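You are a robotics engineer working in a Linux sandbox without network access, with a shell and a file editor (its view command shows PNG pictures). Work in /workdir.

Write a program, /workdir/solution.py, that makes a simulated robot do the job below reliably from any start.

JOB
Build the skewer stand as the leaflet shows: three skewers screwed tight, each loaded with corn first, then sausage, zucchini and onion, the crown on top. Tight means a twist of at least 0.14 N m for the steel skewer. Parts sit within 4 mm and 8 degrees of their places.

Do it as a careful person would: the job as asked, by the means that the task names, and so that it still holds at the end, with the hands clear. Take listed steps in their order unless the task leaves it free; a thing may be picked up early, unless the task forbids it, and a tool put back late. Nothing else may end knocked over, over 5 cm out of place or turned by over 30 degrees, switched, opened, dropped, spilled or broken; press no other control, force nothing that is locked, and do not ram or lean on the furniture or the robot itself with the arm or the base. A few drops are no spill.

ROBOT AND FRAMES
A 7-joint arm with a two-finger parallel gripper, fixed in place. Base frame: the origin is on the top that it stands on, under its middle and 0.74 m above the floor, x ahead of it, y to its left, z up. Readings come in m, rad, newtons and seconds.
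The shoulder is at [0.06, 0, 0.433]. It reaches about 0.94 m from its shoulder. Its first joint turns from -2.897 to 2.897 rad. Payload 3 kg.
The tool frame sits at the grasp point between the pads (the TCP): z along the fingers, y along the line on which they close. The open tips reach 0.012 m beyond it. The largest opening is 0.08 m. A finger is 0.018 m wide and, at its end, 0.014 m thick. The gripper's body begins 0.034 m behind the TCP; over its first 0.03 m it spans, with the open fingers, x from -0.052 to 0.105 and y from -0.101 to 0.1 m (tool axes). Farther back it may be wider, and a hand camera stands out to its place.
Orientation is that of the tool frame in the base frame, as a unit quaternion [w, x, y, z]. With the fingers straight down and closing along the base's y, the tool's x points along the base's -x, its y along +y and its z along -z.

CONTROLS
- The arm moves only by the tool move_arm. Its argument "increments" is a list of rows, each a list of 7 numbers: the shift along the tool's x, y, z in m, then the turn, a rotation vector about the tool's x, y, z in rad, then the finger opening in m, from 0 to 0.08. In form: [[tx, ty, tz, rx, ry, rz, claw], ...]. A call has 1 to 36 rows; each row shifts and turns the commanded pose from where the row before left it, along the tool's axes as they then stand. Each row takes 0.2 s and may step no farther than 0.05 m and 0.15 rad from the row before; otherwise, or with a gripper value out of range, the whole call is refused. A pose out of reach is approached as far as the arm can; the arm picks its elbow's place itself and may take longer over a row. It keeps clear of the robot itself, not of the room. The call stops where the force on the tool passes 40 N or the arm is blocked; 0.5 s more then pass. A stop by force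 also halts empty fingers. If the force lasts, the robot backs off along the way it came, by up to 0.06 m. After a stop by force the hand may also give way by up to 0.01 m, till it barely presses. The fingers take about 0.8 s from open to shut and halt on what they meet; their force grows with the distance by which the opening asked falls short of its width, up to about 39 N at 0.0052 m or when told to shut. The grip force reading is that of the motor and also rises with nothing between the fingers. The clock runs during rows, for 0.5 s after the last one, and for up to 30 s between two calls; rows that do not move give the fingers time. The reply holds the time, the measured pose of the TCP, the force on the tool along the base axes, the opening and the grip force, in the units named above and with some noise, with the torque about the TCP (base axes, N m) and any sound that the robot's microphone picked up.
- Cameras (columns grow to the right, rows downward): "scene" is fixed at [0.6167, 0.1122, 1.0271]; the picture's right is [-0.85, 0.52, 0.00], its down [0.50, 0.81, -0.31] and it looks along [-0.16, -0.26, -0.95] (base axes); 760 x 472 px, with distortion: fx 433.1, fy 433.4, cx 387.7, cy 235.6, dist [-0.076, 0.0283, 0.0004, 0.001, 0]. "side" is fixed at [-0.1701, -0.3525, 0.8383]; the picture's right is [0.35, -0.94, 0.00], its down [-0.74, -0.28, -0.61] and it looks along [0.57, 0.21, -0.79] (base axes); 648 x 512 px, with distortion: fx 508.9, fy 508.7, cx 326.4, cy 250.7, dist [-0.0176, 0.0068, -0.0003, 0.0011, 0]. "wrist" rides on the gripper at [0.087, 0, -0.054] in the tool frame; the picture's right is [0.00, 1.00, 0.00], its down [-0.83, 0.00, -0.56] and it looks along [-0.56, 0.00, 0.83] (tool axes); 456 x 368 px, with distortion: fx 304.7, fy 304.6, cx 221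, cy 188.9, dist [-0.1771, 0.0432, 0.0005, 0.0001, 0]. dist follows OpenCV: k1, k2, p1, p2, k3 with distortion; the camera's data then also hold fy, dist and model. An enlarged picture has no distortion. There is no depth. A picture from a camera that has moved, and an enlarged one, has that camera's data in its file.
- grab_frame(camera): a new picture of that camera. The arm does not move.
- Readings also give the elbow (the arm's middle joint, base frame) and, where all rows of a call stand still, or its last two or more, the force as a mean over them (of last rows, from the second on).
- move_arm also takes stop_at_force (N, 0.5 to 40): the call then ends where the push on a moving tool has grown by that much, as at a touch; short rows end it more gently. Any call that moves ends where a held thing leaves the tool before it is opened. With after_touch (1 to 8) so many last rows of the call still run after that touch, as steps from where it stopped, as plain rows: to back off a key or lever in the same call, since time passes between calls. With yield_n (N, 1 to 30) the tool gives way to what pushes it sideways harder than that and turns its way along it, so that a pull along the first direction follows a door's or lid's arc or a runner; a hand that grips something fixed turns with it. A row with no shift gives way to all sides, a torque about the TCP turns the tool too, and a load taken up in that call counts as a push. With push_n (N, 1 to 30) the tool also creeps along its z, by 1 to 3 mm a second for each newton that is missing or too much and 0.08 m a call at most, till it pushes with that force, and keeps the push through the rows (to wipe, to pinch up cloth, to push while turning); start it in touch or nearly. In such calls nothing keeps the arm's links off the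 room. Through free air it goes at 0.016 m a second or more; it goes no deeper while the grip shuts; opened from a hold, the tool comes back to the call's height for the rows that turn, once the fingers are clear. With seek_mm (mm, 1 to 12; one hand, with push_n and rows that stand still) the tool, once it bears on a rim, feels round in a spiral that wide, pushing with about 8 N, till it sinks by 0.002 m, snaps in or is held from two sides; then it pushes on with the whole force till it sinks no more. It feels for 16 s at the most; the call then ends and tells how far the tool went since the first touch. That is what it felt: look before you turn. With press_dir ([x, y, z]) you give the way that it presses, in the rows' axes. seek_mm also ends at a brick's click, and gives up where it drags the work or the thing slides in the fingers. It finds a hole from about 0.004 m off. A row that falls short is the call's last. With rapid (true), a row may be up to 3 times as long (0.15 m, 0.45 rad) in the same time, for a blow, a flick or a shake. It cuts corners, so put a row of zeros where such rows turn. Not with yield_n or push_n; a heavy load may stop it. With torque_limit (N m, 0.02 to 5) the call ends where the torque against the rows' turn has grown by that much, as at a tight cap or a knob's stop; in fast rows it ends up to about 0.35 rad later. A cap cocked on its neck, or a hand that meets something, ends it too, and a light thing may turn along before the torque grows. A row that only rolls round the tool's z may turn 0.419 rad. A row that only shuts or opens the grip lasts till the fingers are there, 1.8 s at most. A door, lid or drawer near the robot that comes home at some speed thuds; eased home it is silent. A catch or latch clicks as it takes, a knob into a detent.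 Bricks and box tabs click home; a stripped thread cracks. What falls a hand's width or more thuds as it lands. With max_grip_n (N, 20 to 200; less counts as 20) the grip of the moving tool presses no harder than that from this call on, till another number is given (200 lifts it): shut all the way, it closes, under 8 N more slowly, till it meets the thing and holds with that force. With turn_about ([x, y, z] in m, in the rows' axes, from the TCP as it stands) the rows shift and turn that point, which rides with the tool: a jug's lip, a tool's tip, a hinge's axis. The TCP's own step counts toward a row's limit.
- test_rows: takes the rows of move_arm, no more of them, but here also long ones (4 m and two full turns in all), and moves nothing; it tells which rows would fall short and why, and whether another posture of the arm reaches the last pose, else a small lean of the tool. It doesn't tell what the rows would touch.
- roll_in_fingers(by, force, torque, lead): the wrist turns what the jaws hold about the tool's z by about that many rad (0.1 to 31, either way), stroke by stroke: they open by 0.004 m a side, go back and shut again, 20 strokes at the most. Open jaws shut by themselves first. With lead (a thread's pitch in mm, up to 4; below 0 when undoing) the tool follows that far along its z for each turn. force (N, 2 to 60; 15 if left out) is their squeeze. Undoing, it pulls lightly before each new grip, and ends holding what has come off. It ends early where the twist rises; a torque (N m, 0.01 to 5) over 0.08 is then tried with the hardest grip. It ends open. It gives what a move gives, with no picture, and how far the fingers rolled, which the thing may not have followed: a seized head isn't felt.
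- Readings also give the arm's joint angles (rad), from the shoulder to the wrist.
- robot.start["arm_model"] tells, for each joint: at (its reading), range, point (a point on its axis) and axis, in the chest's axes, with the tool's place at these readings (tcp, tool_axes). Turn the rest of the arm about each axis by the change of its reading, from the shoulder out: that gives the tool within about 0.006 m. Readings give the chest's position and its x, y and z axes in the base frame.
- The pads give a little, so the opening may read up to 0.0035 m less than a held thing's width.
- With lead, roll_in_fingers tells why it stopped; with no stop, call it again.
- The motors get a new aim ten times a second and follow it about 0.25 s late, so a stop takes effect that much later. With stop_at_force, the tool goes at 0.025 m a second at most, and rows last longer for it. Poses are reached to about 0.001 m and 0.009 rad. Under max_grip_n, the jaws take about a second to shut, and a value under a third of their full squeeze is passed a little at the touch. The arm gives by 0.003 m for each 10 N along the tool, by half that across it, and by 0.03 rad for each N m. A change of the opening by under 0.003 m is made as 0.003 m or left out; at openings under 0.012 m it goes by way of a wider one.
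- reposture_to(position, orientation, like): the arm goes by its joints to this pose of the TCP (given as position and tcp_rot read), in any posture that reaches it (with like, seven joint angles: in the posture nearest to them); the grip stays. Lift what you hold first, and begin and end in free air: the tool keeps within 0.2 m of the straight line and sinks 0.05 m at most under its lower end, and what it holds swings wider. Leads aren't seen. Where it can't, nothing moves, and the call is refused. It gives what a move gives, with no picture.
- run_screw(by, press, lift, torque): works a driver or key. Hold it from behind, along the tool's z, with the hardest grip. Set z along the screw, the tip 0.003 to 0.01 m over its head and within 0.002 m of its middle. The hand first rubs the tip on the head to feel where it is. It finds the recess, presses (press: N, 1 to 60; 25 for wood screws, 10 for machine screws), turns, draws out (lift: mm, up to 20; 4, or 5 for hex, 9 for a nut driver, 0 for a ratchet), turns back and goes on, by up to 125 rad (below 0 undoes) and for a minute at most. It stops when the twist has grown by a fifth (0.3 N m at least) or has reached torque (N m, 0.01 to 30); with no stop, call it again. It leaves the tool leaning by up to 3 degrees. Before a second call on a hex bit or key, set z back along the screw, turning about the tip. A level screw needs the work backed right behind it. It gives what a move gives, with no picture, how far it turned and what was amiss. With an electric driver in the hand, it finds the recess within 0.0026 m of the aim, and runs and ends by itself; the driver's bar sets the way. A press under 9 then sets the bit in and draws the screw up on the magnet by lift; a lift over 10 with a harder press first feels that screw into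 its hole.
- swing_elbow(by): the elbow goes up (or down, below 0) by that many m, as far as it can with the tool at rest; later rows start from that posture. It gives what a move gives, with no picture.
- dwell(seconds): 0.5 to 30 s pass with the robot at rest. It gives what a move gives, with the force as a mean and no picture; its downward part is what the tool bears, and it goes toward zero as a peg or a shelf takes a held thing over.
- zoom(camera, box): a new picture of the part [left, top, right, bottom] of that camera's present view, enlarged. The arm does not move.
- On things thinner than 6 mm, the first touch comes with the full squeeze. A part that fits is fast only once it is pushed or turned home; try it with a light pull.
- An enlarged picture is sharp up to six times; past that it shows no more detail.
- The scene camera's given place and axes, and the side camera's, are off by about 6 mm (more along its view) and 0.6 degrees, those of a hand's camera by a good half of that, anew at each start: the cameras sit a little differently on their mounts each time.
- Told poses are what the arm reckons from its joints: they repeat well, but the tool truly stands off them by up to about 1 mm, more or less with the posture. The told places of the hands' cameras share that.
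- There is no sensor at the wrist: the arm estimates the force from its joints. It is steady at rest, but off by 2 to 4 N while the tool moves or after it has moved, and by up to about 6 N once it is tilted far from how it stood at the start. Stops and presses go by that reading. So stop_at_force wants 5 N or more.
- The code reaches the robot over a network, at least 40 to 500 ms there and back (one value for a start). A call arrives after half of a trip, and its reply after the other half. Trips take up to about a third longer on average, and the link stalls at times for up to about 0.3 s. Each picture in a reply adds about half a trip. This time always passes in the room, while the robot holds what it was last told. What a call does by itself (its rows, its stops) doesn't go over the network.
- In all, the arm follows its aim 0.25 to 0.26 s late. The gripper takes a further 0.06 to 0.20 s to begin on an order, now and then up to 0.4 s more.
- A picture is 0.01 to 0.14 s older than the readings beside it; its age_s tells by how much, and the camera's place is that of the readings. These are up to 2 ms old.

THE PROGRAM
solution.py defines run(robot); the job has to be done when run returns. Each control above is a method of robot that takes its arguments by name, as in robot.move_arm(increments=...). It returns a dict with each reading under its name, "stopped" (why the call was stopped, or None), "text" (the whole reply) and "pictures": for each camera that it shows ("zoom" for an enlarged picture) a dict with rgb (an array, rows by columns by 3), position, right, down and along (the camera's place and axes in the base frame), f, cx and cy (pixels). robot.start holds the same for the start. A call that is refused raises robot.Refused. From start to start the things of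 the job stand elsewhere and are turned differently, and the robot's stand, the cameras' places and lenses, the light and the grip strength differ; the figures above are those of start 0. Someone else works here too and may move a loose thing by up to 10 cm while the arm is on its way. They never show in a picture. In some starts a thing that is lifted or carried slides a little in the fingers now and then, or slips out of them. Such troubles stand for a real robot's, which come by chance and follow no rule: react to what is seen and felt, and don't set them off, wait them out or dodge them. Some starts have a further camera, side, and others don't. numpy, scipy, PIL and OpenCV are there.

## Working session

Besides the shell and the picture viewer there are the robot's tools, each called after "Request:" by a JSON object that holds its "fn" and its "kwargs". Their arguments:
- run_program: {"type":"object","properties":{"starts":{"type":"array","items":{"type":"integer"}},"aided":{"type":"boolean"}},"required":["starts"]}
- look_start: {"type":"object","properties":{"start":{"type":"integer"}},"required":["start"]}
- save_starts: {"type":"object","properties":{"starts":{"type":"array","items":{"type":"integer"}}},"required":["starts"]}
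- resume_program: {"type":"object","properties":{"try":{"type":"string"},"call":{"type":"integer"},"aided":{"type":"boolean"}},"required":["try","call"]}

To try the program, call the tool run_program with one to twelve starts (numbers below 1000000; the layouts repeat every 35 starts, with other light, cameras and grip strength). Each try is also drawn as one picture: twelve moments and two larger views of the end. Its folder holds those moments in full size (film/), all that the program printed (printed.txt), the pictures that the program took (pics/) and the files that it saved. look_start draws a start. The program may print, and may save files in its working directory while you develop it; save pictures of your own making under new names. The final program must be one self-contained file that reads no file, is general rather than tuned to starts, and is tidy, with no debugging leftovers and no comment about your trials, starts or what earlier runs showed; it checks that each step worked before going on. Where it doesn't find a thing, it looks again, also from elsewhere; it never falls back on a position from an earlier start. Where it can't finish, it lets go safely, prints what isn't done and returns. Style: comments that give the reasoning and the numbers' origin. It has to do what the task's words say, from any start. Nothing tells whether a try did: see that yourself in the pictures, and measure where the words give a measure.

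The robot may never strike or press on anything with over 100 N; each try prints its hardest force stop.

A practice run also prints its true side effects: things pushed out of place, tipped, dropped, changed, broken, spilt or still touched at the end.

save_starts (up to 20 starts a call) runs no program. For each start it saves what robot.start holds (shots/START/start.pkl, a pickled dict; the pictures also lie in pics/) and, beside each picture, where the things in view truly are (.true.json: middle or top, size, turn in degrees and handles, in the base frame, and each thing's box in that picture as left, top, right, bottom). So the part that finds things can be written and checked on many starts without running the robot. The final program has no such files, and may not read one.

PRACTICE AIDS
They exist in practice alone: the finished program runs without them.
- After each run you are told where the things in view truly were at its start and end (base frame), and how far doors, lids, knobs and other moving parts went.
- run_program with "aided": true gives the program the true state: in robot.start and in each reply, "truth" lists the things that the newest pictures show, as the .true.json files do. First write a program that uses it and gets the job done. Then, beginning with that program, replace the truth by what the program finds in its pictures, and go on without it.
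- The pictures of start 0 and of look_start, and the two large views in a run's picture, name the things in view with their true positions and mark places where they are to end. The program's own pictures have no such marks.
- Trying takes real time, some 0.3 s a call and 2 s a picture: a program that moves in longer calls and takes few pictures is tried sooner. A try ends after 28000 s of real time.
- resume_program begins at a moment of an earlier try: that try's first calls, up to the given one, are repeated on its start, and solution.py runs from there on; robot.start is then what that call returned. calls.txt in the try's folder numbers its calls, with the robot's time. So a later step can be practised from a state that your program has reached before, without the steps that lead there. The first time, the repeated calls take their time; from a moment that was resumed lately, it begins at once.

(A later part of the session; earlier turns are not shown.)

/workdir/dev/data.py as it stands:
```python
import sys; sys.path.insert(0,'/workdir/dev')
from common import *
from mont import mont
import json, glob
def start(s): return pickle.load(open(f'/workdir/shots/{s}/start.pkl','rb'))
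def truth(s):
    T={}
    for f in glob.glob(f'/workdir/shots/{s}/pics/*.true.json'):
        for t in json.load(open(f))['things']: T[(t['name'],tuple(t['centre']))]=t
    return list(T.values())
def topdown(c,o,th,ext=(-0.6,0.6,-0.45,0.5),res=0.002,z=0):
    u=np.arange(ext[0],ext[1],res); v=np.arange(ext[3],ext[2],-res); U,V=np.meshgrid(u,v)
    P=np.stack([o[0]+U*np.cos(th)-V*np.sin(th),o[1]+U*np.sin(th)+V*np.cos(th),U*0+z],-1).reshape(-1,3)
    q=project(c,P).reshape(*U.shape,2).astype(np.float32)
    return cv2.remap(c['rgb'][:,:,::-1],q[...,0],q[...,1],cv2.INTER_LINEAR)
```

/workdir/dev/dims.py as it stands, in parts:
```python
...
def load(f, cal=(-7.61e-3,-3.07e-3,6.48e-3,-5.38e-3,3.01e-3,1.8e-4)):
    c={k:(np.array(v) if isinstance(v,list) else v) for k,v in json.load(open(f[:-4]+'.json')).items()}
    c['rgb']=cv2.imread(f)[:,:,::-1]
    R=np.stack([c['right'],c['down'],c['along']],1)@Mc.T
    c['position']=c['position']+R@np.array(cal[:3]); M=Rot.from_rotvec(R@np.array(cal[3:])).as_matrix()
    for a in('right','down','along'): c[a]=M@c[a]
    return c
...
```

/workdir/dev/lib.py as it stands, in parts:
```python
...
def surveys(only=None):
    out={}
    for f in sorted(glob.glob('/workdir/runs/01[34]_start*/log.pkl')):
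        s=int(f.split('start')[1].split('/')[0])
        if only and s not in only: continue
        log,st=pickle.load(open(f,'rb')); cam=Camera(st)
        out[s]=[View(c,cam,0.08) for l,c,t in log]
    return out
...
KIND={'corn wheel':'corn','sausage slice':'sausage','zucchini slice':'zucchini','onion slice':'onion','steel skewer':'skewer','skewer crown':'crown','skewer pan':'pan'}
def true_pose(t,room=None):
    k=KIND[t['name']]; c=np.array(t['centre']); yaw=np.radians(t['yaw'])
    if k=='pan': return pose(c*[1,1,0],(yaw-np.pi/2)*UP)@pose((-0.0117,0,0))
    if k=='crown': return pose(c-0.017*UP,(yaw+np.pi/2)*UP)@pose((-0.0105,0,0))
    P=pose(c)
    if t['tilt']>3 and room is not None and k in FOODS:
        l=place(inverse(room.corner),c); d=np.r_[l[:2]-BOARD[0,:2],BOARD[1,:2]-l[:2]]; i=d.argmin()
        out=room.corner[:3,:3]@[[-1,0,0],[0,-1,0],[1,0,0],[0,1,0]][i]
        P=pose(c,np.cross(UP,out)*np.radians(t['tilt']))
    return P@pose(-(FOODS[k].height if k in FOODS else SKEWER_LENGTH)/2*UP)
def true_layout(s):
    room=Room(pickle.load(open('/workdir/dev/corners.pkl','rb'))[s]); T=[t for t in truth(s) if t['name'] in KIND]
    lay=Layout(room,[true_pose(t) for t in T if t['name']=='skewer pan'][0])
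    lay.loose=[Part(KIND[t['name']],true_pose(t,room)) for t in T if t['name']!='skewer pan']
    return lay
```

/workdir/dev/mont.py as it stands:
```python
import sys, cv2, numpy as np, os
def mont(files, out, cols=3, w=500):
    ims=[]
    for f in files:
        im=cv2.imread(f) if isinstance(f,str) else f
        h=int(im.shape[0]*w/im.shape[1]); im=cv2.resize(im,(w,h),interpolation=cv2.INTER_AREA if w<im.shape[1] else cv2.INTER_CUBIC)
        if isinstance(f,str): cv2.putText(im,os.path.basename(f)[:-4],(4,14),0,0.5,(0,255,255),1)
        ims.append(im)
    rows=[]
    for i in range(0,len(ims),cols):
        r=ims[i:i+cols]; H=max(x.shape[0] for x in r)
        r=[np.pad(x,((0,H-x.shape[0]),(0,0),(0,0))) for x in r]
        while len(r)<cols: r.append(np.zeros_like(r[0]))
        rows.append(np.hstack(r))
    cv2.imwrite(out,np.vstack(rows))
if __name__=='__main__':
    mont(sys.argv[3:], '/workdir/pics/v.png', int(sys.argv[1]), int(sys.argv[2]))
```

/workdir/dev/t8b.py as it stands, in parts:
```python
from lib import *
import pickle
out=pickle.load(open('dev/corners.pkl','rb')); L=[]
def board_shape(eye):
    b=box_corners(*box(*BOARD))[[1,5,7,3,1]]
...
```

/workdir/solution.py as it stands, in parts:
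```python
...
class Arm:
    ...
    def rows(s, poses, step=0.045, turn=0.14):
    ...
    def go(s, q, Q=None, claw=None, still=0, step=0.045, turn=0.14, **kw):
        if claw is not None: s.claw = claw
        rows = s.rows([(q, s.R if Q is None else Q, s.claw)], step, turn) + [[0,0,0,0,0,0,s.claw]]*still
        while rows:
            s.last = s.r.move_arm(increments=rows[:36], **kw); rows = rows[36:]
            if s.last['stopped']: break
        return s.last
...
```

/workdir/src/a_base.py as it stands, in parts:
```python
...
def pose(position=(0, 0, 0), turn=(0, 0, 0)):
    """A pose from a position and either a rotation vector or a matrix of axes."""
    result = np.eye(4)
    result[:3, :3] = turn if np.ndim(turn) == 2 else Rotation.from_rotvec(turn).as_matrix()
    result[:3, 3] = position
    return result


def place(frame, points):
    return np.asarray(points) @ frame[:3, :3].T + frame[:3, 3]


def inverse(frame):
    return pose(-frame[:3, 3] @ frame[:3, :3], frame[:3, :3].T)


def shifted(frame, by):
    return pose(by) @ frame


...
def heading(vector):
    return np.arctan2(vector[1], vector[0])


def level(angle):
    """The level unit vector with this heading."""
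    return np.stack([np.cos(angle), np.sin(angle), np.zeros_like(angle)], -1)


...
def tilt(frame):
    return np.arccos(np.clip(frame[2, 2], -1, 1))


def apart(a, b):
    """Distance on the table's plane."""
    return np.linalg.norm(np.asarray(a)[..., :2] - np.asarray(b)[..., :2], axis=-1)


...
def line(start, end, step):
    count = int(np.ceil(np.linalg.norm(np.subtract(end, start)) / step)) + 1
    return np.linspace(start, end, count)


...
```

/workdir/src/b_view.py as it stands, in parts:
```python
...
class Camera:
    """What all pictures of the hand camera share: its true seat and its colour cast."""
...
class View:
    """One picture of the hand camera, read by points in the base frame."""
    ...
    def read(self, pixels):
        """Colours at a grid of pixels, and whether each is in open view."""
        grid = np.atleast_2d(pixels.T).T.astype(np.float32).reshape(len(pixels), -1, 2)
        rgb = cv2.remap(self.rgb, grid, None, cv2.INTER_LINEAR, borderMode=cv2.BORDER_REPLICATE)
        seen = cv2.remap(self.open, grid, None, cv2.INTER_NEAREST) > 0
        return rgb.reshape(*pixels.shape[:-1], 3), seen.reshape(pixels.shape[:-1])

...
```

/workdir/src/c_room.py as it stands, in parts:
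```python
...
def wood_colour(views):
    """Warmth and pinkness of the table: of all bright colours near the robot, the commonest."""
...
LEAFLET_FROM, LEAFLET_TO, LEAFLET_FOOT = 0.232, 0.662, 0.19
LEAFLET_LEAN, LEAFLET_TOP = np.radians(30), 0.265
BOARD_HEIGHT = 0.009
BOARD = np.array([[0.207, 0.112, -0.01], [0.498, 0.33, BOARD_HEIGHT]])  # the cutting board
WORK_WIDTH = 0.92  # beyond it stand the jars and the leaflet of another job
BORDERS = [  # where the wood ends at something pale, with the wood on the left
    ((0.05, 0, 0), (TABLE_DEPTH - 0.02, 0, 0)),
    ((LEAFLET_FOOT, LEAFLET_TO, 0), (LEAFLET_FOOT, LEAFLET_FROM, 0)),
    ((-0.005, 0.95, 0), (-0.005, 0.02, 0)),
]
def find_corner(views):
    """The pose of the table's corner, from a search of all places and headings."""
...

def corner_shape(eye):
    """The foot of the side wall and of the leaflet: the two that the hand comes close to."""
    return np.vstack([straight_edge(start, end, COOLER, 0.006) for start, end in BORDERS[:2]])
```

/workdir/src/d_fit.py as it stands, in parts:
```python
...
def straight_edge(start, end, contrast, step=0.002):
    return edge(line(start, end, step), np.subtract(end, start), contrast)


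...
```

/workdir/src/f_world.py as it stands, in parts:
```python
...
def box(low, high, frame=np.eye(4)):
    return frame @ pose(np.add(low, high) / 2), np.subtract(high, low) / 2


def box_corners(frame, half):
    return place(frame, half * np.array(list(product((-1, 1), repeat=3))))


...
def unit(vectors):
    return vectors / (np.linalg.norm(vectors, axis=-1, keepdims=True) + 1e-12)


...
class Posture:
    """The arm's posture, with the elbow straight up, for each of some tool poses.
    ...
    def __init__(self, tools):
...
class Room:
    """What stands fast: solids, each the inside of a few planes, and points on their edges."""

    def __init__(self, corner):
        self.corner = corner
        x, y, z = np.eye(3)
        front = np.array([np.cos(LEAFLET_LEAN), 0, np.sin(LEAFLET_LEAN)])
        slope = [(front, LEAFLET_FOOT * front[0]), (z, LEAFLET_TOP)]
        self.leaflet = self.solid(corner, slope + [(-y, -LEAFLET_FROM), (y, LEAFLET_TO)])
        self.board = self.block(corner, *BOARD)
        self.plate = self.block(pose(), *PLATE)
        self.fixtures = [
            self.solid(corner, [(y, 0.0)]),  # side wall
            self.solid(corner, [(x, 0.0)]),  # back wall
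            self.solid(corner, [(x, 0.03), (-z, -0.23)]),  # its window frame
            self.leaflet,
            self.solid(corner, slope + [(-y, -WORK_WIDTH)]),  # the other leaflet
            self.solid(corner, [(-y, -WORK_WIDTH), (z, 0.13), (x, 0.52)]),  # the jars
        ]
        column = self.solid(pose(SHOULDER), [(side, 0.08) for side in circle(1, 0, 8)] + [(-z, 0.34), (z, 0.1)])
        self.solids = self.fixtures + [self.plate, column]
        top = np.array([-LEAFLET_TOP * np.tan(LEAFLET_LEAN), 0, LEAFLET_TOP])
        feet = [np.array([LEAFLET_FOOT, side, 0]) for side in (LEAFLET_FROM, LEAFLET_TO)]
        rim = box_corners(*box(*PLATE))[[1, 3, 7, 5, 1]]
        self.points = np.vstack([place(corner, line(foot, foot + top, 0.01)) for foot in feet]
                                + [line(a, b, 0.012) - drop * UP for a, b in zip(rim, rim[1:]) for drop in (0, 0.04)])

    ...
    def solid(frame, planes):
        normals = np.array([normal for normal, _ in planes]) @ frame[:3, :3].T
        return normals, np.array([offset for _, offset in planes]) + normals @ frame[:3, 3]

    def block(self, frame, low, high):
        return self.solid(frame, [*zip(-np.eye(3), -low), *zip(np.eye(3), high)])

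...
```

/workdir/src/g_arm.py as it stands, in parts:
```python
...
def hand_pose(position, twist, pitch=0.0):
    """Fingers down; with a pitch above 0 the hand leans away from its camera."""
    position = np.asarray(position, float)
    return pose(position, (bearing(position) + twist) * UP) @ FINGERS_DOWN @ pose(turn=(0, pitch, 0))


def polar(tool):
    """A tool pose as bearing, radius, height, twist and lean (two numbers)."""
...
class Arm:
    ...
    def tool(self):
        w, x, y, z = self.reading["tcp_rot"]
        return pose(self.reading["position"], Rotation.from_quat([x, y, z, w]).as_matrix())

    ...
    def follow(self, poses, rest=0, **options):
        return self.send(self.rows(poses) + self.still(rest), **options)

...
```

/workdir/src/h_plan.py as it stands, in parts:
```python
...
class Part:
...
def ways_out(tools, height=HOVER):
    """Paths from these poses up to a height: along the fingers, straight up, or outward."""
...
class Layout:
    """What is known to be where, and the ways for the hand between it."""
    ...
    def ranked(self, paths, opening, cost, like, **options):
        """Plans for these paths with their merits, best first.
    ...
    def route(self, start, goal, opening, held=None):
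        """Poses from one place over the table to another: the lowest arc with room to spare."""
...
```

View /workdir/pics/v.png

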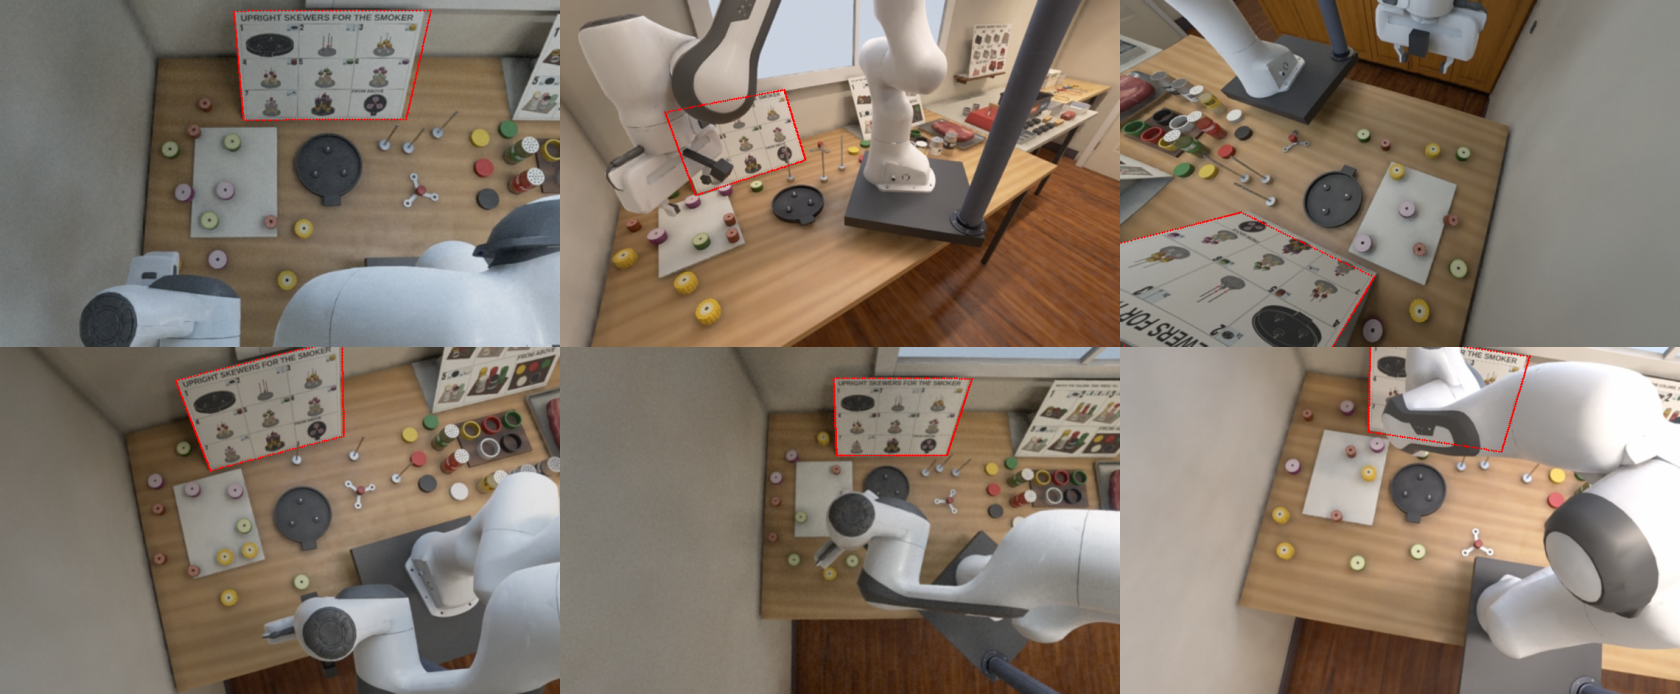

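```bash
cd /workdir && python3 - <<'E'
s=open('src/c_room.py').read()
a=s.index('def corner_shape')
s=s[:a]+'''def corner_shape(eye):
    """The foot of the side wall and of the leaflet: the two that the hand comes close to."""
    return np.vstack([straight_edge(start, end, COOLER, 0.006) for start, end in BORDERS[:2]])


def leaflet_shape(eye):
    a, b, c, d = LEAFLET
    return np.vstack([straight_edge(a, b, WARMER, 0.008), straight_edge(b, c, DARKER, 0.004),
                      straight_edge(c, d, ANY, 0.008), straight_edge(d, a, DARKER, 0.004)])


def board_shape(eye):
    corners = box_corners(*box(*BOARD))[[1, 5, 7, 3, 1]]
    return np.vstack([straight_edge(start, end, WARMER, 0.006) for start, end in zip(corners, corners[1:])])


def find_room(views):
    """Leaflet and board stand square to the walls, but not always in the same place."""
    corner = fit(corner_shape, find_corner(views), views, (0.01, 0.01, 0, 0, 0, 0.025), 0.03, slack=0.002).pose
    leaflet = fit(leaflet_shape, corner, views, (0.005, 0.025, 0, 0, 0, 0.005), 0.06, slack=0.002).pose
    board = fit(board_shape, corner, views, (0.012, 0.012, 0, 0, 0, 0.005), 0.03, slack=0.002).pose
    return Room(corner, leaflet, board)
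'''
s=s.replace('''LEAFLET_LEAN, LEAFLET_TOP = np.radians(30), 0.265
''','''LEAFLET_LEAN, LEAFLET_TOP = np.radians(30), 0.26
LEAFLET = np.array([(LEAFLET_FOOT - height * np.tan(LEAFLET_LEAN), side, height) for side, height in (
    (LEAFLET_FROM, 0), (LEAFLET_TO, 0), (LEAFLET_TO, LEAFLET_TOP), (LEAFLET_FROM, LEAFLET_TOP))])
''')
open('src/c_room.py','w').write(s)
s=open('src/f_world.py').read()
s=s.replace("def __init__(self, corner):","def __init__(self, corner, leaflet, board):")
s=s.replace("self.leaflet = self.solid(corner,","self.leaflet = self.solid(leaflet,").replace("self.block(corner, *BOARD)","self.block(board, *BOARD)")
s=s.replace('''        top = np.array([-LEAFLET_TOP * np.tan(LEAFLET_LEAN), 0, LEAFLET_TOP])
        feet = [np.array([LEAFLET_FOOT, side, 0]) for side in (LEAFLET_FROM, LEAFLET_TO)]
''','')
s=s.replace("[place(corner, line(foot, foot + top, 0.01)) for foot in feet]","[line(*place(leaflet, LEAFLET[side]), 0.008) for side in ([0, 3], [1, 2])]")
s=s.replace("        self.corner = corner\n","        self.corner, self.frames = corner, (leaflet, board)\n")
open('src/f_world.py','w').write(s)
s=open('dev/lib.py').read()
s=s.replace("room=Room(pickle.load(open('/workdir/dev/corners.pkl','rb'))[s])","room=Room(*pickle.load(open('/workdir/dev/rooms.pkl','rb'))[s])").replace("l=place(inverse(room.corner),c); d=","l=place(inverse(room.frames[1]),c); d=")
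open('dev/lib.py','w').write(s)
E
cat > dev/t14.py <<'E'
from lib import *
cs=pickle.load(open('dev/corners.pkl','rb')); out={}
S=surveys()
for s in range(35):
    st=pickle.load(open(f'shots/{s}/start.pkl','rb')); cam=Camera(st)
    V=[View(st['pictures']['scene'],cam,0.08)]; V[0].open[2:-2,2:-2]=1; C=cs[s]
    out[s]=[C]+[fit(sh,C,V,(0.012,0.025,0,0,0,0.01),0.06,slack=0.002).pose for sh in (leaflet_shape,board_shape)]
    if s in S:
        V=S[s]; V[0].camera.wood=wood_colour(V); r=find_room(V); W=[r.corner,*r.frames]
        print(s,'wrist: leaf,board in corner',[(inverse(W[0])@w)[:2,3].round(3) for w in W[1:]],' scene-wrist',[(place(inverse(w),place(o,(0.3,0.3,0)))[:2]-0.3).round(3) for w,o in zip(W,out[s])])
        out[s]=W
pickle.dump(out,open('dev/rooms.pkl','wb'))
E
python3 dev/t14.py;  export OMP_NUM_THREADS=1 OPENBLAS_NUM_THREADS=1; python3 dev/t10.py 2 11 12 14 15 24 25 > /tmp/a.txt 2>&1 & python3 dev/t10.py 26 27 29 30 31 32 > /tmp/b.txt 2>&1; wait; cat /tmp/a.txt /tmp/b.txt | cut -c1-130
```

```text
0 wrist: leaf,board in corner [array([-0.001, -0.008]), array([-0.002,  0.002])]  scene-wrist [array([ 0.002, -0.024]), array([ 0.002, -0.002]), array([ 0.004, -0.015])]
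1 wrist: leaf,board in corner [array([0.001, 0.008]), array([0.009, 0.008])]  scene-wrist [array([ 0.013, -0.002]), array([0.014, 0.001]), array([ 0.006, -0.009])]
2 wrist: leaf,board in corner [array([-0.001,  0.001]), array([0.002, 0.007])]  scene-wrist [array([-0.019, -0.006]), array([-0.018,  0.004]), array([-0.01 , -0.006])]
3 wrist: leaf,board in corner [array([-0.   ,  0.001]), array([0.003, 0.003])]  scene-wrist [array([ 0.007, -0.001]), array([0.007, 0.005]), array([ 0.007, -0.002])]
5 wrist: leaf,board in corner [array([ 0.   , -0.005]), array([0.006, 0.004])]  scene-wrist [array([-0.007, -0.005]), array([-0.009,  0.001]), array([-0.006, -0.004])]
8 wrist: leaf,board in corner [array([0.001, 0.002]), array([0.002, 0.006])]  scene-wrist [array([0.005, 0.001]), array([0.001, 0.01 ]), array([0.006, 0.004])]
16 wrist: leaf,board in corner [array([-0.   , -0.003]), array([0.003, 0.005])]  scene-wrist [array([-0.001,  0.002]), array([-0.002, -0.005]), array([-0.004,  0.005])]
17 wrist: leaf,board in corner [array([-0.001,  0.003]), array([0.002, 0.003])]  scene-wrist [array([-0.02 , -0.004]), array([-0.018,  0.019]), array([-0.01,  0.  ])]
19 wrist: leaf,board in corner [array([-0.001, -0.003]), array([0.002, 0.003])]  scene-wrist [array([-0.025, -0.001]), array([-0.024,  0.013]), array([-0.018,  0.003])]
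24 wrist: leaf,board in corner [array([ 0.   , -0.009]), array([0.001, 0.   ])]  scene-wrist [array([ 0.004, -0.019]), array([ 0.004, -0.002]), array([ 0.002, -0.013])]
34 wrist: leaf,board in corner [array([-0.002,  0.002]), array([0.002, 0.005])]  scene-wrist [array([-0.001, -0.   ]), array([-0.004,  0.009]), array([-0.   ,  0.002])]
2 sau r0.77(0.091,0.163) 0  g-4 p43 t68 | 0o g1 p26 t66 | 0.09  g2 p26 t64 | 0.09o g6 p34 t56 | 0.18  g0 p26 t58 | 0.18o g8 p0 t-1
11 sau r0.79(0.132,0.178) 0  g11 p52 t69 | 0o g5 p0 t-94 | 0.09  g18 p52 t63 | 0.09o g11 p-9 t-103 | 0.18  g20 p43 t60 | 0.18o g12
12 sau r0.80(0.246,0.053) 0  g7 p-17 t15 | 0o g9 p34 t-167 | 0.09  g8 p-17 t20 | 0.09o g13 p-26 t16 | 0.18  g10 p43 t147 | 0.18o g
12 sau r0.84(0.190,0.045) 0  g8 p52 t167 | 0o g22 p-34 t71 | 0.09  g16 p-34 t62 | 0.09o g26 p-34 t62 | 0.18  g19 p-34 t73 | 0.18o 
12 oni r0.80(0.104,0.176) 0  g-2 p52 t71 | 0o g0 p43 t73 | 0.09  g1 p43 t70 | 0.09o g6 p-9 t-104 | 0.18  g5 p34 t66 | 0.18o g5 p43
14 oni r0.80(0.089,0.189) 0  g-29 p52 t74 | 0o g-30 p52 t71 | 0.09  g-24 p43 t74 | 0.09o g-26 p-17 t-96 | 0.18  g-20 p43 t65 | 0.1
15 oni r0.68(0.104,0.194) 0  g6 p34 t58 | 0o g5 p43 t54 | 0.09  g8 p43 t45 | 0.09o g5 p52 t54 | 0.18  g6 p52 t33 | 0.18o g9 p43 t4
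24 oni r0.47(0.233,0.350) 0  g0 p43 t25 | 0o g5 p34 t29 | 0.09  g8 p43 t18 | 0.09o g20 p0 t-12 | 0.18  g17 p9 t-15 | 0.18o g19 p9 
24 oni r0.70(0.106,0.153) 0  g5 p26 t67 | 0o g5 p26 t61 | 0.09  g8 p26 t57 | 0.09o g8 p34 t52 | 0.18  g6 p34 t47 | 0.18o g7 p43 t3
25 zuc r0.80(0.103,0.181) 0  g-13 p52 t73 | 0o g-11 p43 t74 | 0.09  g-9 p43 t71 | 0.09o g-3 p-9 t-102 | 0.18  g-6 p-9 t-103 | 0.18
26 zuc r0.81(0.076,0.186) 0  g-42 p52 t77 | 0o g-28 p52 t73 | 0.09  g-38 p43 t78 | 0.09o g-22 p43 t72 | 0.18  g-29 p43 t69 | 0.18o
29 oni r0.79(0.072,0.175) 0  g-18 p-34 t-96 | 0o g-9 p52 t74 | 0.09  g-13 p34 t74 | 0.09o g-3 p34 t68 | 0.18  g-5 p34 t64 | 0.18o 
30 oni r0.80(0.106,0.190) 0  g-8 p43 t80 | 0o g-14 p52 t76 | 0.09  g-7 p-34 t-102 | 0.09o g-8 p-17 t-101 | 0.18  g-1 p52 t59 | 0.1
32 cor r0.77(0.093,0.158) 0  g2 p-26 t-100 | 0o g5 p34 t72 | 0.09  g6 p17 t77 | 0.09o g6 p26 t77 | 0.18  g1 p17 t73 | 0.18o g7 p0 
```

```bash
cd /workdir && cat > dev/mk.py <<'E'
# builds solution.py = src + dev helpers + the given experiment
import sys,glob,pickle,numpy as np
src=''.join(open(f).read() for f in sorted(glob.glob('/workdir/src/[a-y]_*.py')))
if len(sys.argv)>1:
    src+='\n'+open('/workdir/dev/aid.py').read()
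    if sys.argv[1]!='-': src+='\n'+open(sys.argv[1]).read()
open('/workdir/solution.py','w').write(src)
E
python3 - <<'E'
import sys; sys.path.insert(0,'/workdir/dev')
from lib import *
rooms=pickle.load(open('dev/rooms.pkl','rb')); D={}
for s in range(35):
    lay=true_layout(s); D[s]=([round(float(x),3) for x in lay.pan[:2,3]],[[round(float(x),4) for x in (*F[:2,3],heading(F[:3,0]))] for F in rooms[s]])
lib=open('dev/lib.py').read(); a=lib.index('KIND='); b=lib.index('def true_layout')
open('dev/aid.py','w').write('import pickle\nnp.set_printoptions(precision=4,suppress=True,linewidth=200)\nROOMS='+repr(D)+'\n'+lib[a:b]+'''
def aid_layout(T):
    T=[t for t in T if t['name'] in KIND]; pan=[true_pose(t) for t in T if t['name']=='skewer pan'][0]
    s=min(ROOMS,key=lambda s:apart(ROOMS[s][0],pan[:3,3])); room=Room(*[pose((x,y,0),a*UP) for x,y,a in ROOMS[s][1]])
    lay=Layout(room,pan); lay.loose=[Part(KIND[t['name']],true_pose(t,room)) for t in T if t['name']!='skewer pan']
    return lay
def tell(a,tag=''):
    l=a.reading; print(tag,'p',l['position'],'F',np.round(l['wrist_force'],1),'q',np.round(l['joint angles'],2),'o',l['opening'],l['stopped'] or '')
''')
E
cat > dev/e12.py <<'E'
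def run(robot):
    a=Arm(robot); lay=aid_layout(robot.start['truth']); C=lay.room.corner
    def to(goal,**k):
        r=lay.route(a.tool,goal,a.opening); a.follow(r.path,rest=1); tell(a,f'route {r.gap:.3f}')
    def where(p):
        T=robot.grab_frame(camera='scene')['truth']; t=min(T,key=lambda t:apart(t['centre'],p)); return t['name'],t['centre'],t['tilt']
    # poke the leaflet
    a.grip(0.0)
    p=place(lay.room.frames[0],(0.16,0.30,0.12)); g=hand_pose(p,0.8,0.0); to(shifted(g,(0,0,0.1))); a.go(g,rest=1)
    a.go(shifted(g,(0,0,-0.075)),stop_at_force=6); tell(a,'poke'); print(place(inverse(lay.room.frames[0]),a.tool[:3,3]))
    a.go(shifted(g,(0,0,0.1)))
    # top drag of three pieces
    a.grip(0.08)
    for kind,push in (('onion',5),('zucchini',8),('sausage',5),('corn',5)):
        part=min([q for q in lay.loose if q.kind==kind and tilt(q.pose)<0.05],key=lambda q:apart(q.spot,SHOULDER)); F=FOODS[kind]; d=F.radius-0.009
        grip=pose((0,-d-0.047,F.height+0.012))@FINGERS_DOWN
        paths=ways_out(part.pose@YAWS@grip); pl=lay.ranked(paths,0.08,0,a.tool,without=part)[0][1]
        to(pl.path[-1]); a.go(shifted(pl.path[0],(0,0,0.006)),rest=1); a.go(shifted(pl.path[0],(0,0,-0.004)),stop_at_force=5); tell(a,'touch')
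        way=unit((pl.path[0][:3,3]-part.spot)*[1,1,0])
        a.go(shifted(a.tool,0.04*way),step=0.005,push_n=push); tell(a,'drag'); robot.grab_frame(camera='wrist')
        a.go(shifted(a.tool,(0,0,0.18))); print(kind,part.spot,'aim',part.spot+0.04*way,where(part.spot+0.03*way))
    # near reach
    to(hand_pose(SHOULDER*[1,1,0]+0.4*level(np.array(0.1))+0.25*UP,0.0))
    for r in (0.30,0.27,0.24,0.21):
        for z in (0.21,0.15):
            g=hand_pose(SHOULDER*[1,1,0]+r*level(np.array(0.1))+z*UP,0.0)
            print(r,z,Posture(g[None]).span,robot.test_rows(increments=a.rows([g]))['text'][:150].replace('\n',' '))
            a.go(g,rest=1); tell(a,'  ')
        for tw in (-1.3,2.9,0):
            a.follow(arc(a.tool,hand_pose(g[:3,3],tw)),rest=1); tell(a,f'   tw{tw} {polar(a.tool)[3:].round(2)}')
    to(hand_pose(SHOULDER*[1,1,0]+0.45*level(np.array(0.1))+0.25*UP,0.0))
    a.reading=robot.swing_elbow(by=0.3); tell(a,'swing')
E
python3 dev/mk.py dev/e12.py
```

```text
(no output)
```

Request:
{"fn": "run_program", "kwargs": {"starts": [26], "aided": true}}

```text
start 26: the program ran to its end; ended at 135 s after 65 calls; force stops 1, the hardest at 40 N; side effects: none; picture: runs/015_start26/film.png
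truly, at the start (base frame, m): skewer pan middle [0.38, -0.263, 0.013], turned 180.0 degrees; corn wheel middle [0.769, -0.432, 0.014], turned -160.0 degrees; sausage slice middle [0.764, -0.262, 0.013], turned -98.0 degrees; zucchini slice middle [0.569, -0.121, 0.016], turned -44.0 degrees; onion slice middle [0.442, -0.399, 0.012], turned -91.0 degrees; corn wheel middle [0.595, -0.256, 0.023], turned 51.0 degrees; sausage slice middle [0.479, -0.094, 0.013], turned 79.0 degrees; zucchini slice middle [0.658, -0.552, 0.011], turned -70.0 degrees; onion slice middle [0.627, -0.329, 0.021], turned 163.0 degrees; corn wheel middle [0.535, -0.374, 0.023], turned -70.0 degrees; sausage slice middle [0.78, -0.089, 0.013], turned 149.0 degrees; zucchini slice middle [0.6, 0.006, 0.011], turned 89.0 degrees; onion slice middle [0.408, -0.068, 0.012], turned 106.0 degrees; skewer crown middle [0.21, -0.218, 0.017], turned 150.0 degrees; steel skewer middle [0.256, -0.309, 0.078], turned -178.0 degrees; steel skewer middle [0.252, -0.367, 0.078], turned 169.0 degrees
truly, at the end (base frame, m): skewer pan middle [0.38, -0.263, 0.013], turned 180.0 degrees; corn wheel middle [0.769, -0.432, 0.014], turned -160.0 degrees; sausage slice middle [0.764, -0.262, 0.013], turned -98.0 degrees; zucchini slice middle [0.569, -0.121, 0.016], turned -44.0 degrees; onion slice middle [0.442, -0.399, 0.012], turned -91.0 degrees; corn wheel middle [0.614, -0.269, 0.023], turned 52.0 degrees; sausage slice middle [0.478, -0.092, 0.013], turned 75.0 degrees; zucchini slice middle [0.658, -0.552, 0.011], turned -70.0 degrees; onion slice middle [0.627, -0.329, 0.021], turned 163.0 degrees; corn wheel middle [0.535, -0.374, 0.023], turned -70.0 degrees; sausage slice middle [0.78, -0.089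, 0.013], turned 149.0 degrees; zucchini slice middle [0.602, 0.002, 0.011], turned 93.0 degrees; onion slice middle [0.407, -0.067, 0.012], turned 108.0 degrees; skewer crown middle [0.21, -0.218, 0.017], turned 150.0 degrees; steel skewer middle [0.256, -0.309, 0.078], turned -178.0 degrees; steel skewer middle [0.252, -0.367, 0.078], turned 169.0 degrees

0.27 0.15 [0.1972] every row is in reach
   p [0.3293, 0.0267, 0.1495] F [-0.3 -2.3  1.5] q [ 1.68  0.4  -1.16  2.93  1.45  0.37 -1.  ] o 0.0802 
   tw-1.3 [-1.31  0.   -0.  ] p [0.328, 0.0272, 0.1491] F [-1.1 -1.5  0.3] q [ 1.74  0.46 -1.2   2.93  1.49  0.42  0.29] o 0.0802 
   tw2.9 [ 2.9  0.  -0. ] p [0.3282, 0.0273, 0.1493] F [-0.6 -0.4  0.7] q [ 0.92  0.13 -0.52  2.99  1.04  0.08 -3.64] o 0.0802 
   tw0 [-0. -0.  0.] p [0.3285, 0.0276, 0.1494] F [-2.7 -0.2  0.7] q [ 1.33  0.21 -0.87  2.96  1.28  0.17 -0.9 ] o 0.0802 
0.24 0.21 [0.1528] would fall short: row 1 (row 1: joint 4 at its end (1 is at the shoulder); short by 0.03 m and 0.0 rad; another posture of the arm reaches the last po
   p [0.312, 0.0253, 0.184] F [-0.7 -1.8  1.3] q [ 2.19  0.81 -1.55  3.03  1.5   0.82 -0.91] o 0.0802 
0.24 0.15 [0.1699] every row is in reach
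   p [0.298, 0.0241, 0.1494] F [-1.1 -0.7  0.2] q [ 2.04  0.78 -1.31  3.01  1.7   0.75 -1.02] o 0.0802 
   tw-1.3 [-1.3 -0.  -0. ] p [0.2995, 0.0234, 0.1505] F [-0.7 -0.6 -0.2] q [ 2.01  0.71 -1.32  3.01  1.66  0.69  0.27] o 0.0802 
   tw2.9 [ 2.76  0.01 -0.01] p [0.3018, 0.0249, 0.1497] F [-1.9 -2.3  1.2] q [ 2.26  1.44 -1.23  3.03  1.89  1.41 -3.64] o 0.0802 
   tw0 [-0.01  0.01 -0.  ] p [0.2991, 0.0238, 0.1496] F [-2.2 -2.8  1.6] q [ 2.15  1.13 -1.29  3.02  1.8   1.11 -0.96] o 0.0802 
0.21 0.21 [0.123] would fall short: row 1 (row 1: joint 4 at its end (1 is at the shoulder); short by 0.061 m and 0.0 rad; another posture of the arm reaches the last p
   p [0.2964, 0.0237, 0.1555] F [-1.  -0.7  1.3] q [ 2.1   0.86 -1.36  3.03  1.69  0.84 -0.99] o 0.0802 
0.21 0.15 [0.1437] would fall short: row 1 (row 1: joint 4 at its end (1 is at the shoulder); short by 0.027 m and 0.0 rad; another posture of the arm reaches the last p
   p [0.2951, 0.0236, 0.1558] F [-0.1 -1.2  0.6] q [ 2.09  0.79 -1.36  3.03  1.67  0.78 -0.99] o 0.0802 
   tw-1.3 [-0.26  0.   -0.  ] p [0.2909, 0.0235, 0.1535] F [-1.4 -3.1  0.9] q [ 1.91  0.37 -1.3   3.03  1.56  0.35 -0.77] o 0.0802 
   tw2.9 [ 0.11  0.01 -0.  ] p [0.2898, 0.0236, 0.1529] F [-0.6 -1.   1. ] q [ 1.9   0.37 -1.3   3.03  1.57  0.36 -1.17] o 0.0802 
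   tw0 [ 0.09  0.01 -0.  ] p [0.2863, 0.0237, 0.1508] F [-0.5 -2.6  1.9] q [ 1.74  0.25 -1.17  3.03  1.56  0.23 -1.17] o 0.0802 
route -1.000 p [0.2863, 0.0236, 0.1508] F [-0.5 -2.5  1.7] q [ 1.74  0.25 -1.17  3.03  1.56  0.23 -1.17] o 0.0802 
swing p [0.2875, 0.0234, 0.1509] F [-1.  -0.6  1.8] q [ 1.6   0.2  -1.04  3.03  1.57  0.17 -1.2 ] o 0.0802
```

```bash
cd /workdir && head -32 runs/015_start26/printed.txt; tail -22 runs/015_start26/calls.txt | cut -c1-200; ls runs/015_start26/pics; python3 dev/mont.py 4 400 runs/015_start26/pics/*wrist.png
```

```text
route 0.013 p [0.5364, -0.468, 0.2208] F [-0.7 -0.5  0.4] q [-0.78  0.62  0.    1.74  0.    0.78 -0.8 ] o 0.0 
poke p [0.5362, -0.4684, 0.155] F [-1.5 -0.3  1.3] q [-0.77  0.74 -0.01  1.73 -0.    0.66 -0.79] o 0.0 stopped in row 1: the force on the tool changed by as much as was asked; the commanded pose now lies on the row's line, as far along as the tool got
[0.1598 0.2996 0.155 ]
route 0.012 p [0.4325, -0.124, 0.2096] F [ 0.5 -2.1  1.1] q [-0.5   0.03  0.18  2.75 -0.01  0.36 -0.7 ] o 0.0802 
touch p [0.4312, -0.1246, 0.0359] F [-0.4 -2.5  3.6] q [-0.34  0.66 -0.03  2.57 -0.21 -0.09 -0.55] o 0.0798 stopped in row 1: the force on the tool changed by as much as was asked; the commanded pose now lies on the row's line, as far along as the tool got
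drag p [0.4466, -0.1612, 0.0341] F [-0.7 -0.8  0.8] q [-0.43  0.68 -0.01  2.49 -0.24 -0.03 -0.6 ] o 0.0802 
onion [ 0.408 -0.068  0.   ] aim [ 0.4233 -0.105   0.    ] ('onion slice', [0.407, -0.067, 0.012], 0)
route 0.030 p [0.6228, -0.0492, 0.2099] F [-0.8 -2.3  1.4] q [-0.35  0.41  0.25  2.16 -0.18  0.59 -0.35] o 0.0802 
touch p [0.623, -0.0494, 0.034] F [-0.7 -2.3  1.2] q [-0.24  0.84  0.12  2.01 -0.29  0.31 -0.27] o 0.0802 stopped in row 1: the force on the tool changed by as much as was asked; the commanded pose now lies on the row's line, as far along as the tool got
drag p [0.638, -0.086, 0.0288] F [-0.8 -0.8  1.1] q [-0.3   0.88  0.13  1.93 -0.29  0.35 -0.34] o 0.0802 
zucchini [0.6   0.006 0.   ] aim [ 0.6153 -0.031   0.    ] ('zucchini slice', [0.602, 0.002, 0.011], 0)
route 0.030 p [0.5005, -0.1452, 0.2093] F [ 0.5 -1.6  0.4] q [-0.56  0.19  0.23  2.52 -0.1   0.44 -0.65] o 0.0802 
touch p [0.5005, -0.1442, 0.0379] F [-1.2 -1.8  2. ] q [-0.4   0.7   0.04  2.36 -0.26  0.09 -0.5 ] o 0.0798 stopped in row 1: the force on the tool changed by as much as was asked; the commanded pose now lies on the row's line, as far along as the tool got
drag p [0.5148, -0.1804, 0.0339] F [-0.9 -0.9  1.1] q [-0.48  0.74  0.05  2.28 -0.27  0.14 -0.56] o 0.0802 
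sausage [ 0.479 -0.094  0.   ] aim [ 0.4943 -0.131   0.    ] ('sausage slice', [0.478, -0.092, 0.013], 0)
route 0.030 p [0.6479, -0.2864, 0.2103] F [-0.9 -1.   0.5] q [-0.71  0.62  0.28  1.8  -0.24  0.75 -1.36] o 0.0802 
touch p [0.6486, -0.2866, 0.0491] F [-2.4 -1.8  2.9] q [-0.64  0.97  0.19  1.66 -0.3   0.54 -1.31] o 0.0802 stopped in row 1: the force on the tool changed by as much as was asked; the commanded pose now lies on the row's line, as far along as the tool got
drag p [0.6836, -0.3072, 0.05] F [-1.4 -1.1  4.6] q [-0.63  1.07  0.2   1.45 -0.29  0.65 -1.35] o 0.0798 
corn [ 0.595 -0.256  0.009] aim [ 0.6296 -0.276   0.009 ] ('corn wheel', [0.614, -0.269, 0.023], 0)
route 0.030 p [0.459, 0.0387, 0.2492] F [ 0.1 -2.   0.5] q [-0.26 -0.09  0.37  2.73  0.06  0.49 -0.04] o 0.0802 
0.3 0.21 [0.2126] every row is in reach
   p [0.3577, 0.0305, 0.2107] F [ 0.4 -0.9  0.9] q [-0.16 -0.21  0.34  3.03  0.23  0.32 -0.15] o 0.0802 
0.3 0.15 [0.2252] every row is in reach
   p [0.3585, 0.0298, 0.1502] F [ 0.  -0.9  1.9] q [-0.17  0.12  0.15  2.98 -0.44  0.05  0.31] o 0.0802 
   tw-1.3 [-1.3  0.  -0. ] p [0.3585, 0.0297, 0.1503] F [-0.6 -1.2  0.9] q [0.1  0.11 0.01 3.   0.04 0.03 1.27] o 0.0802 
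   tw2.9 [ 2.9   0.   -0.01] p [0.3588, 0.0303, 0.1503] F [-0.8 -1.6 -0.4] q [-0.89  0.2   0.72  2.91 -0.99  0.16 -2.2 ] o 0.0802 
   tw0 [-0.01 -0.   -0.  ] p [0.3588, 0.0297, 0.1503] F [-1.6 -1.6  2. ] q [-0.24  0.12  0.2   2.98 -0.48  0.05  0.35] o 0.0802 
0.27 0.21 [0.1827] every row is in reach
   p [0.3282, 0.0272, 0.2102] F [-0.6 -1.8  0.4] q [ 2.33  0.6  -1.85  3.03  1.15  0.63 -0.74] o 0.0802 
0.27 0.15 [0.1972] every row is in reach
   p [0.3293, 0.0267, 0.1495] F [-0.3 -2.3  1.5] q [ 1.68  0.4  -1.16  2.93  1.45  0.37 -1.  ] o 0.0802 
   tw-1.3 [-1.31  0.   -0.  ] p [0.328, 0.0272, 0.1491] F [-1.1 -1.5  0.3] q [ 1.74  0.46 -1.2   2.93  1.49  0.42  0.29] o 0.0802 
44 87.1 s move_arm
45 87.3 s test_rows
46 88.9 s move_arm
47 92.1 s move_arm
48 99.8 s move_arm
49 105.4 s move_arm
50 105.7 s test_rows
51 107.4 s move_arm
52 107.7 s test_rows
53 109.1 s move_arm
54 112.1 s move_arm
55 119.6 s move_arm
56 125.1 s move_arm
57 125.5 s test_rows
58 126.6 s move_arm
59 126.9 s test_rows
60 127.9 s move_arm
61 129.6 s move_arm
62 131.2 s move_arm
63 132.2 s move_arm
64 133.3 s move_arm
65 134.6 s swing_elbow
000_scene.json
000_scene.png
000_side.json
000_side.png
000_wrist.json
000_wrist.png
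014_wrist.json
014_wrist.png
016_scene.json
016_scene.png
022_wrist.json
022_wrist.png
025_scene.json
025_scene.png
031_wrist.json
031_wrist.png
033_scene.json
033_scene.png
039_wrist.json
039_wrist.png
042_scene.json
042_scene.png
```

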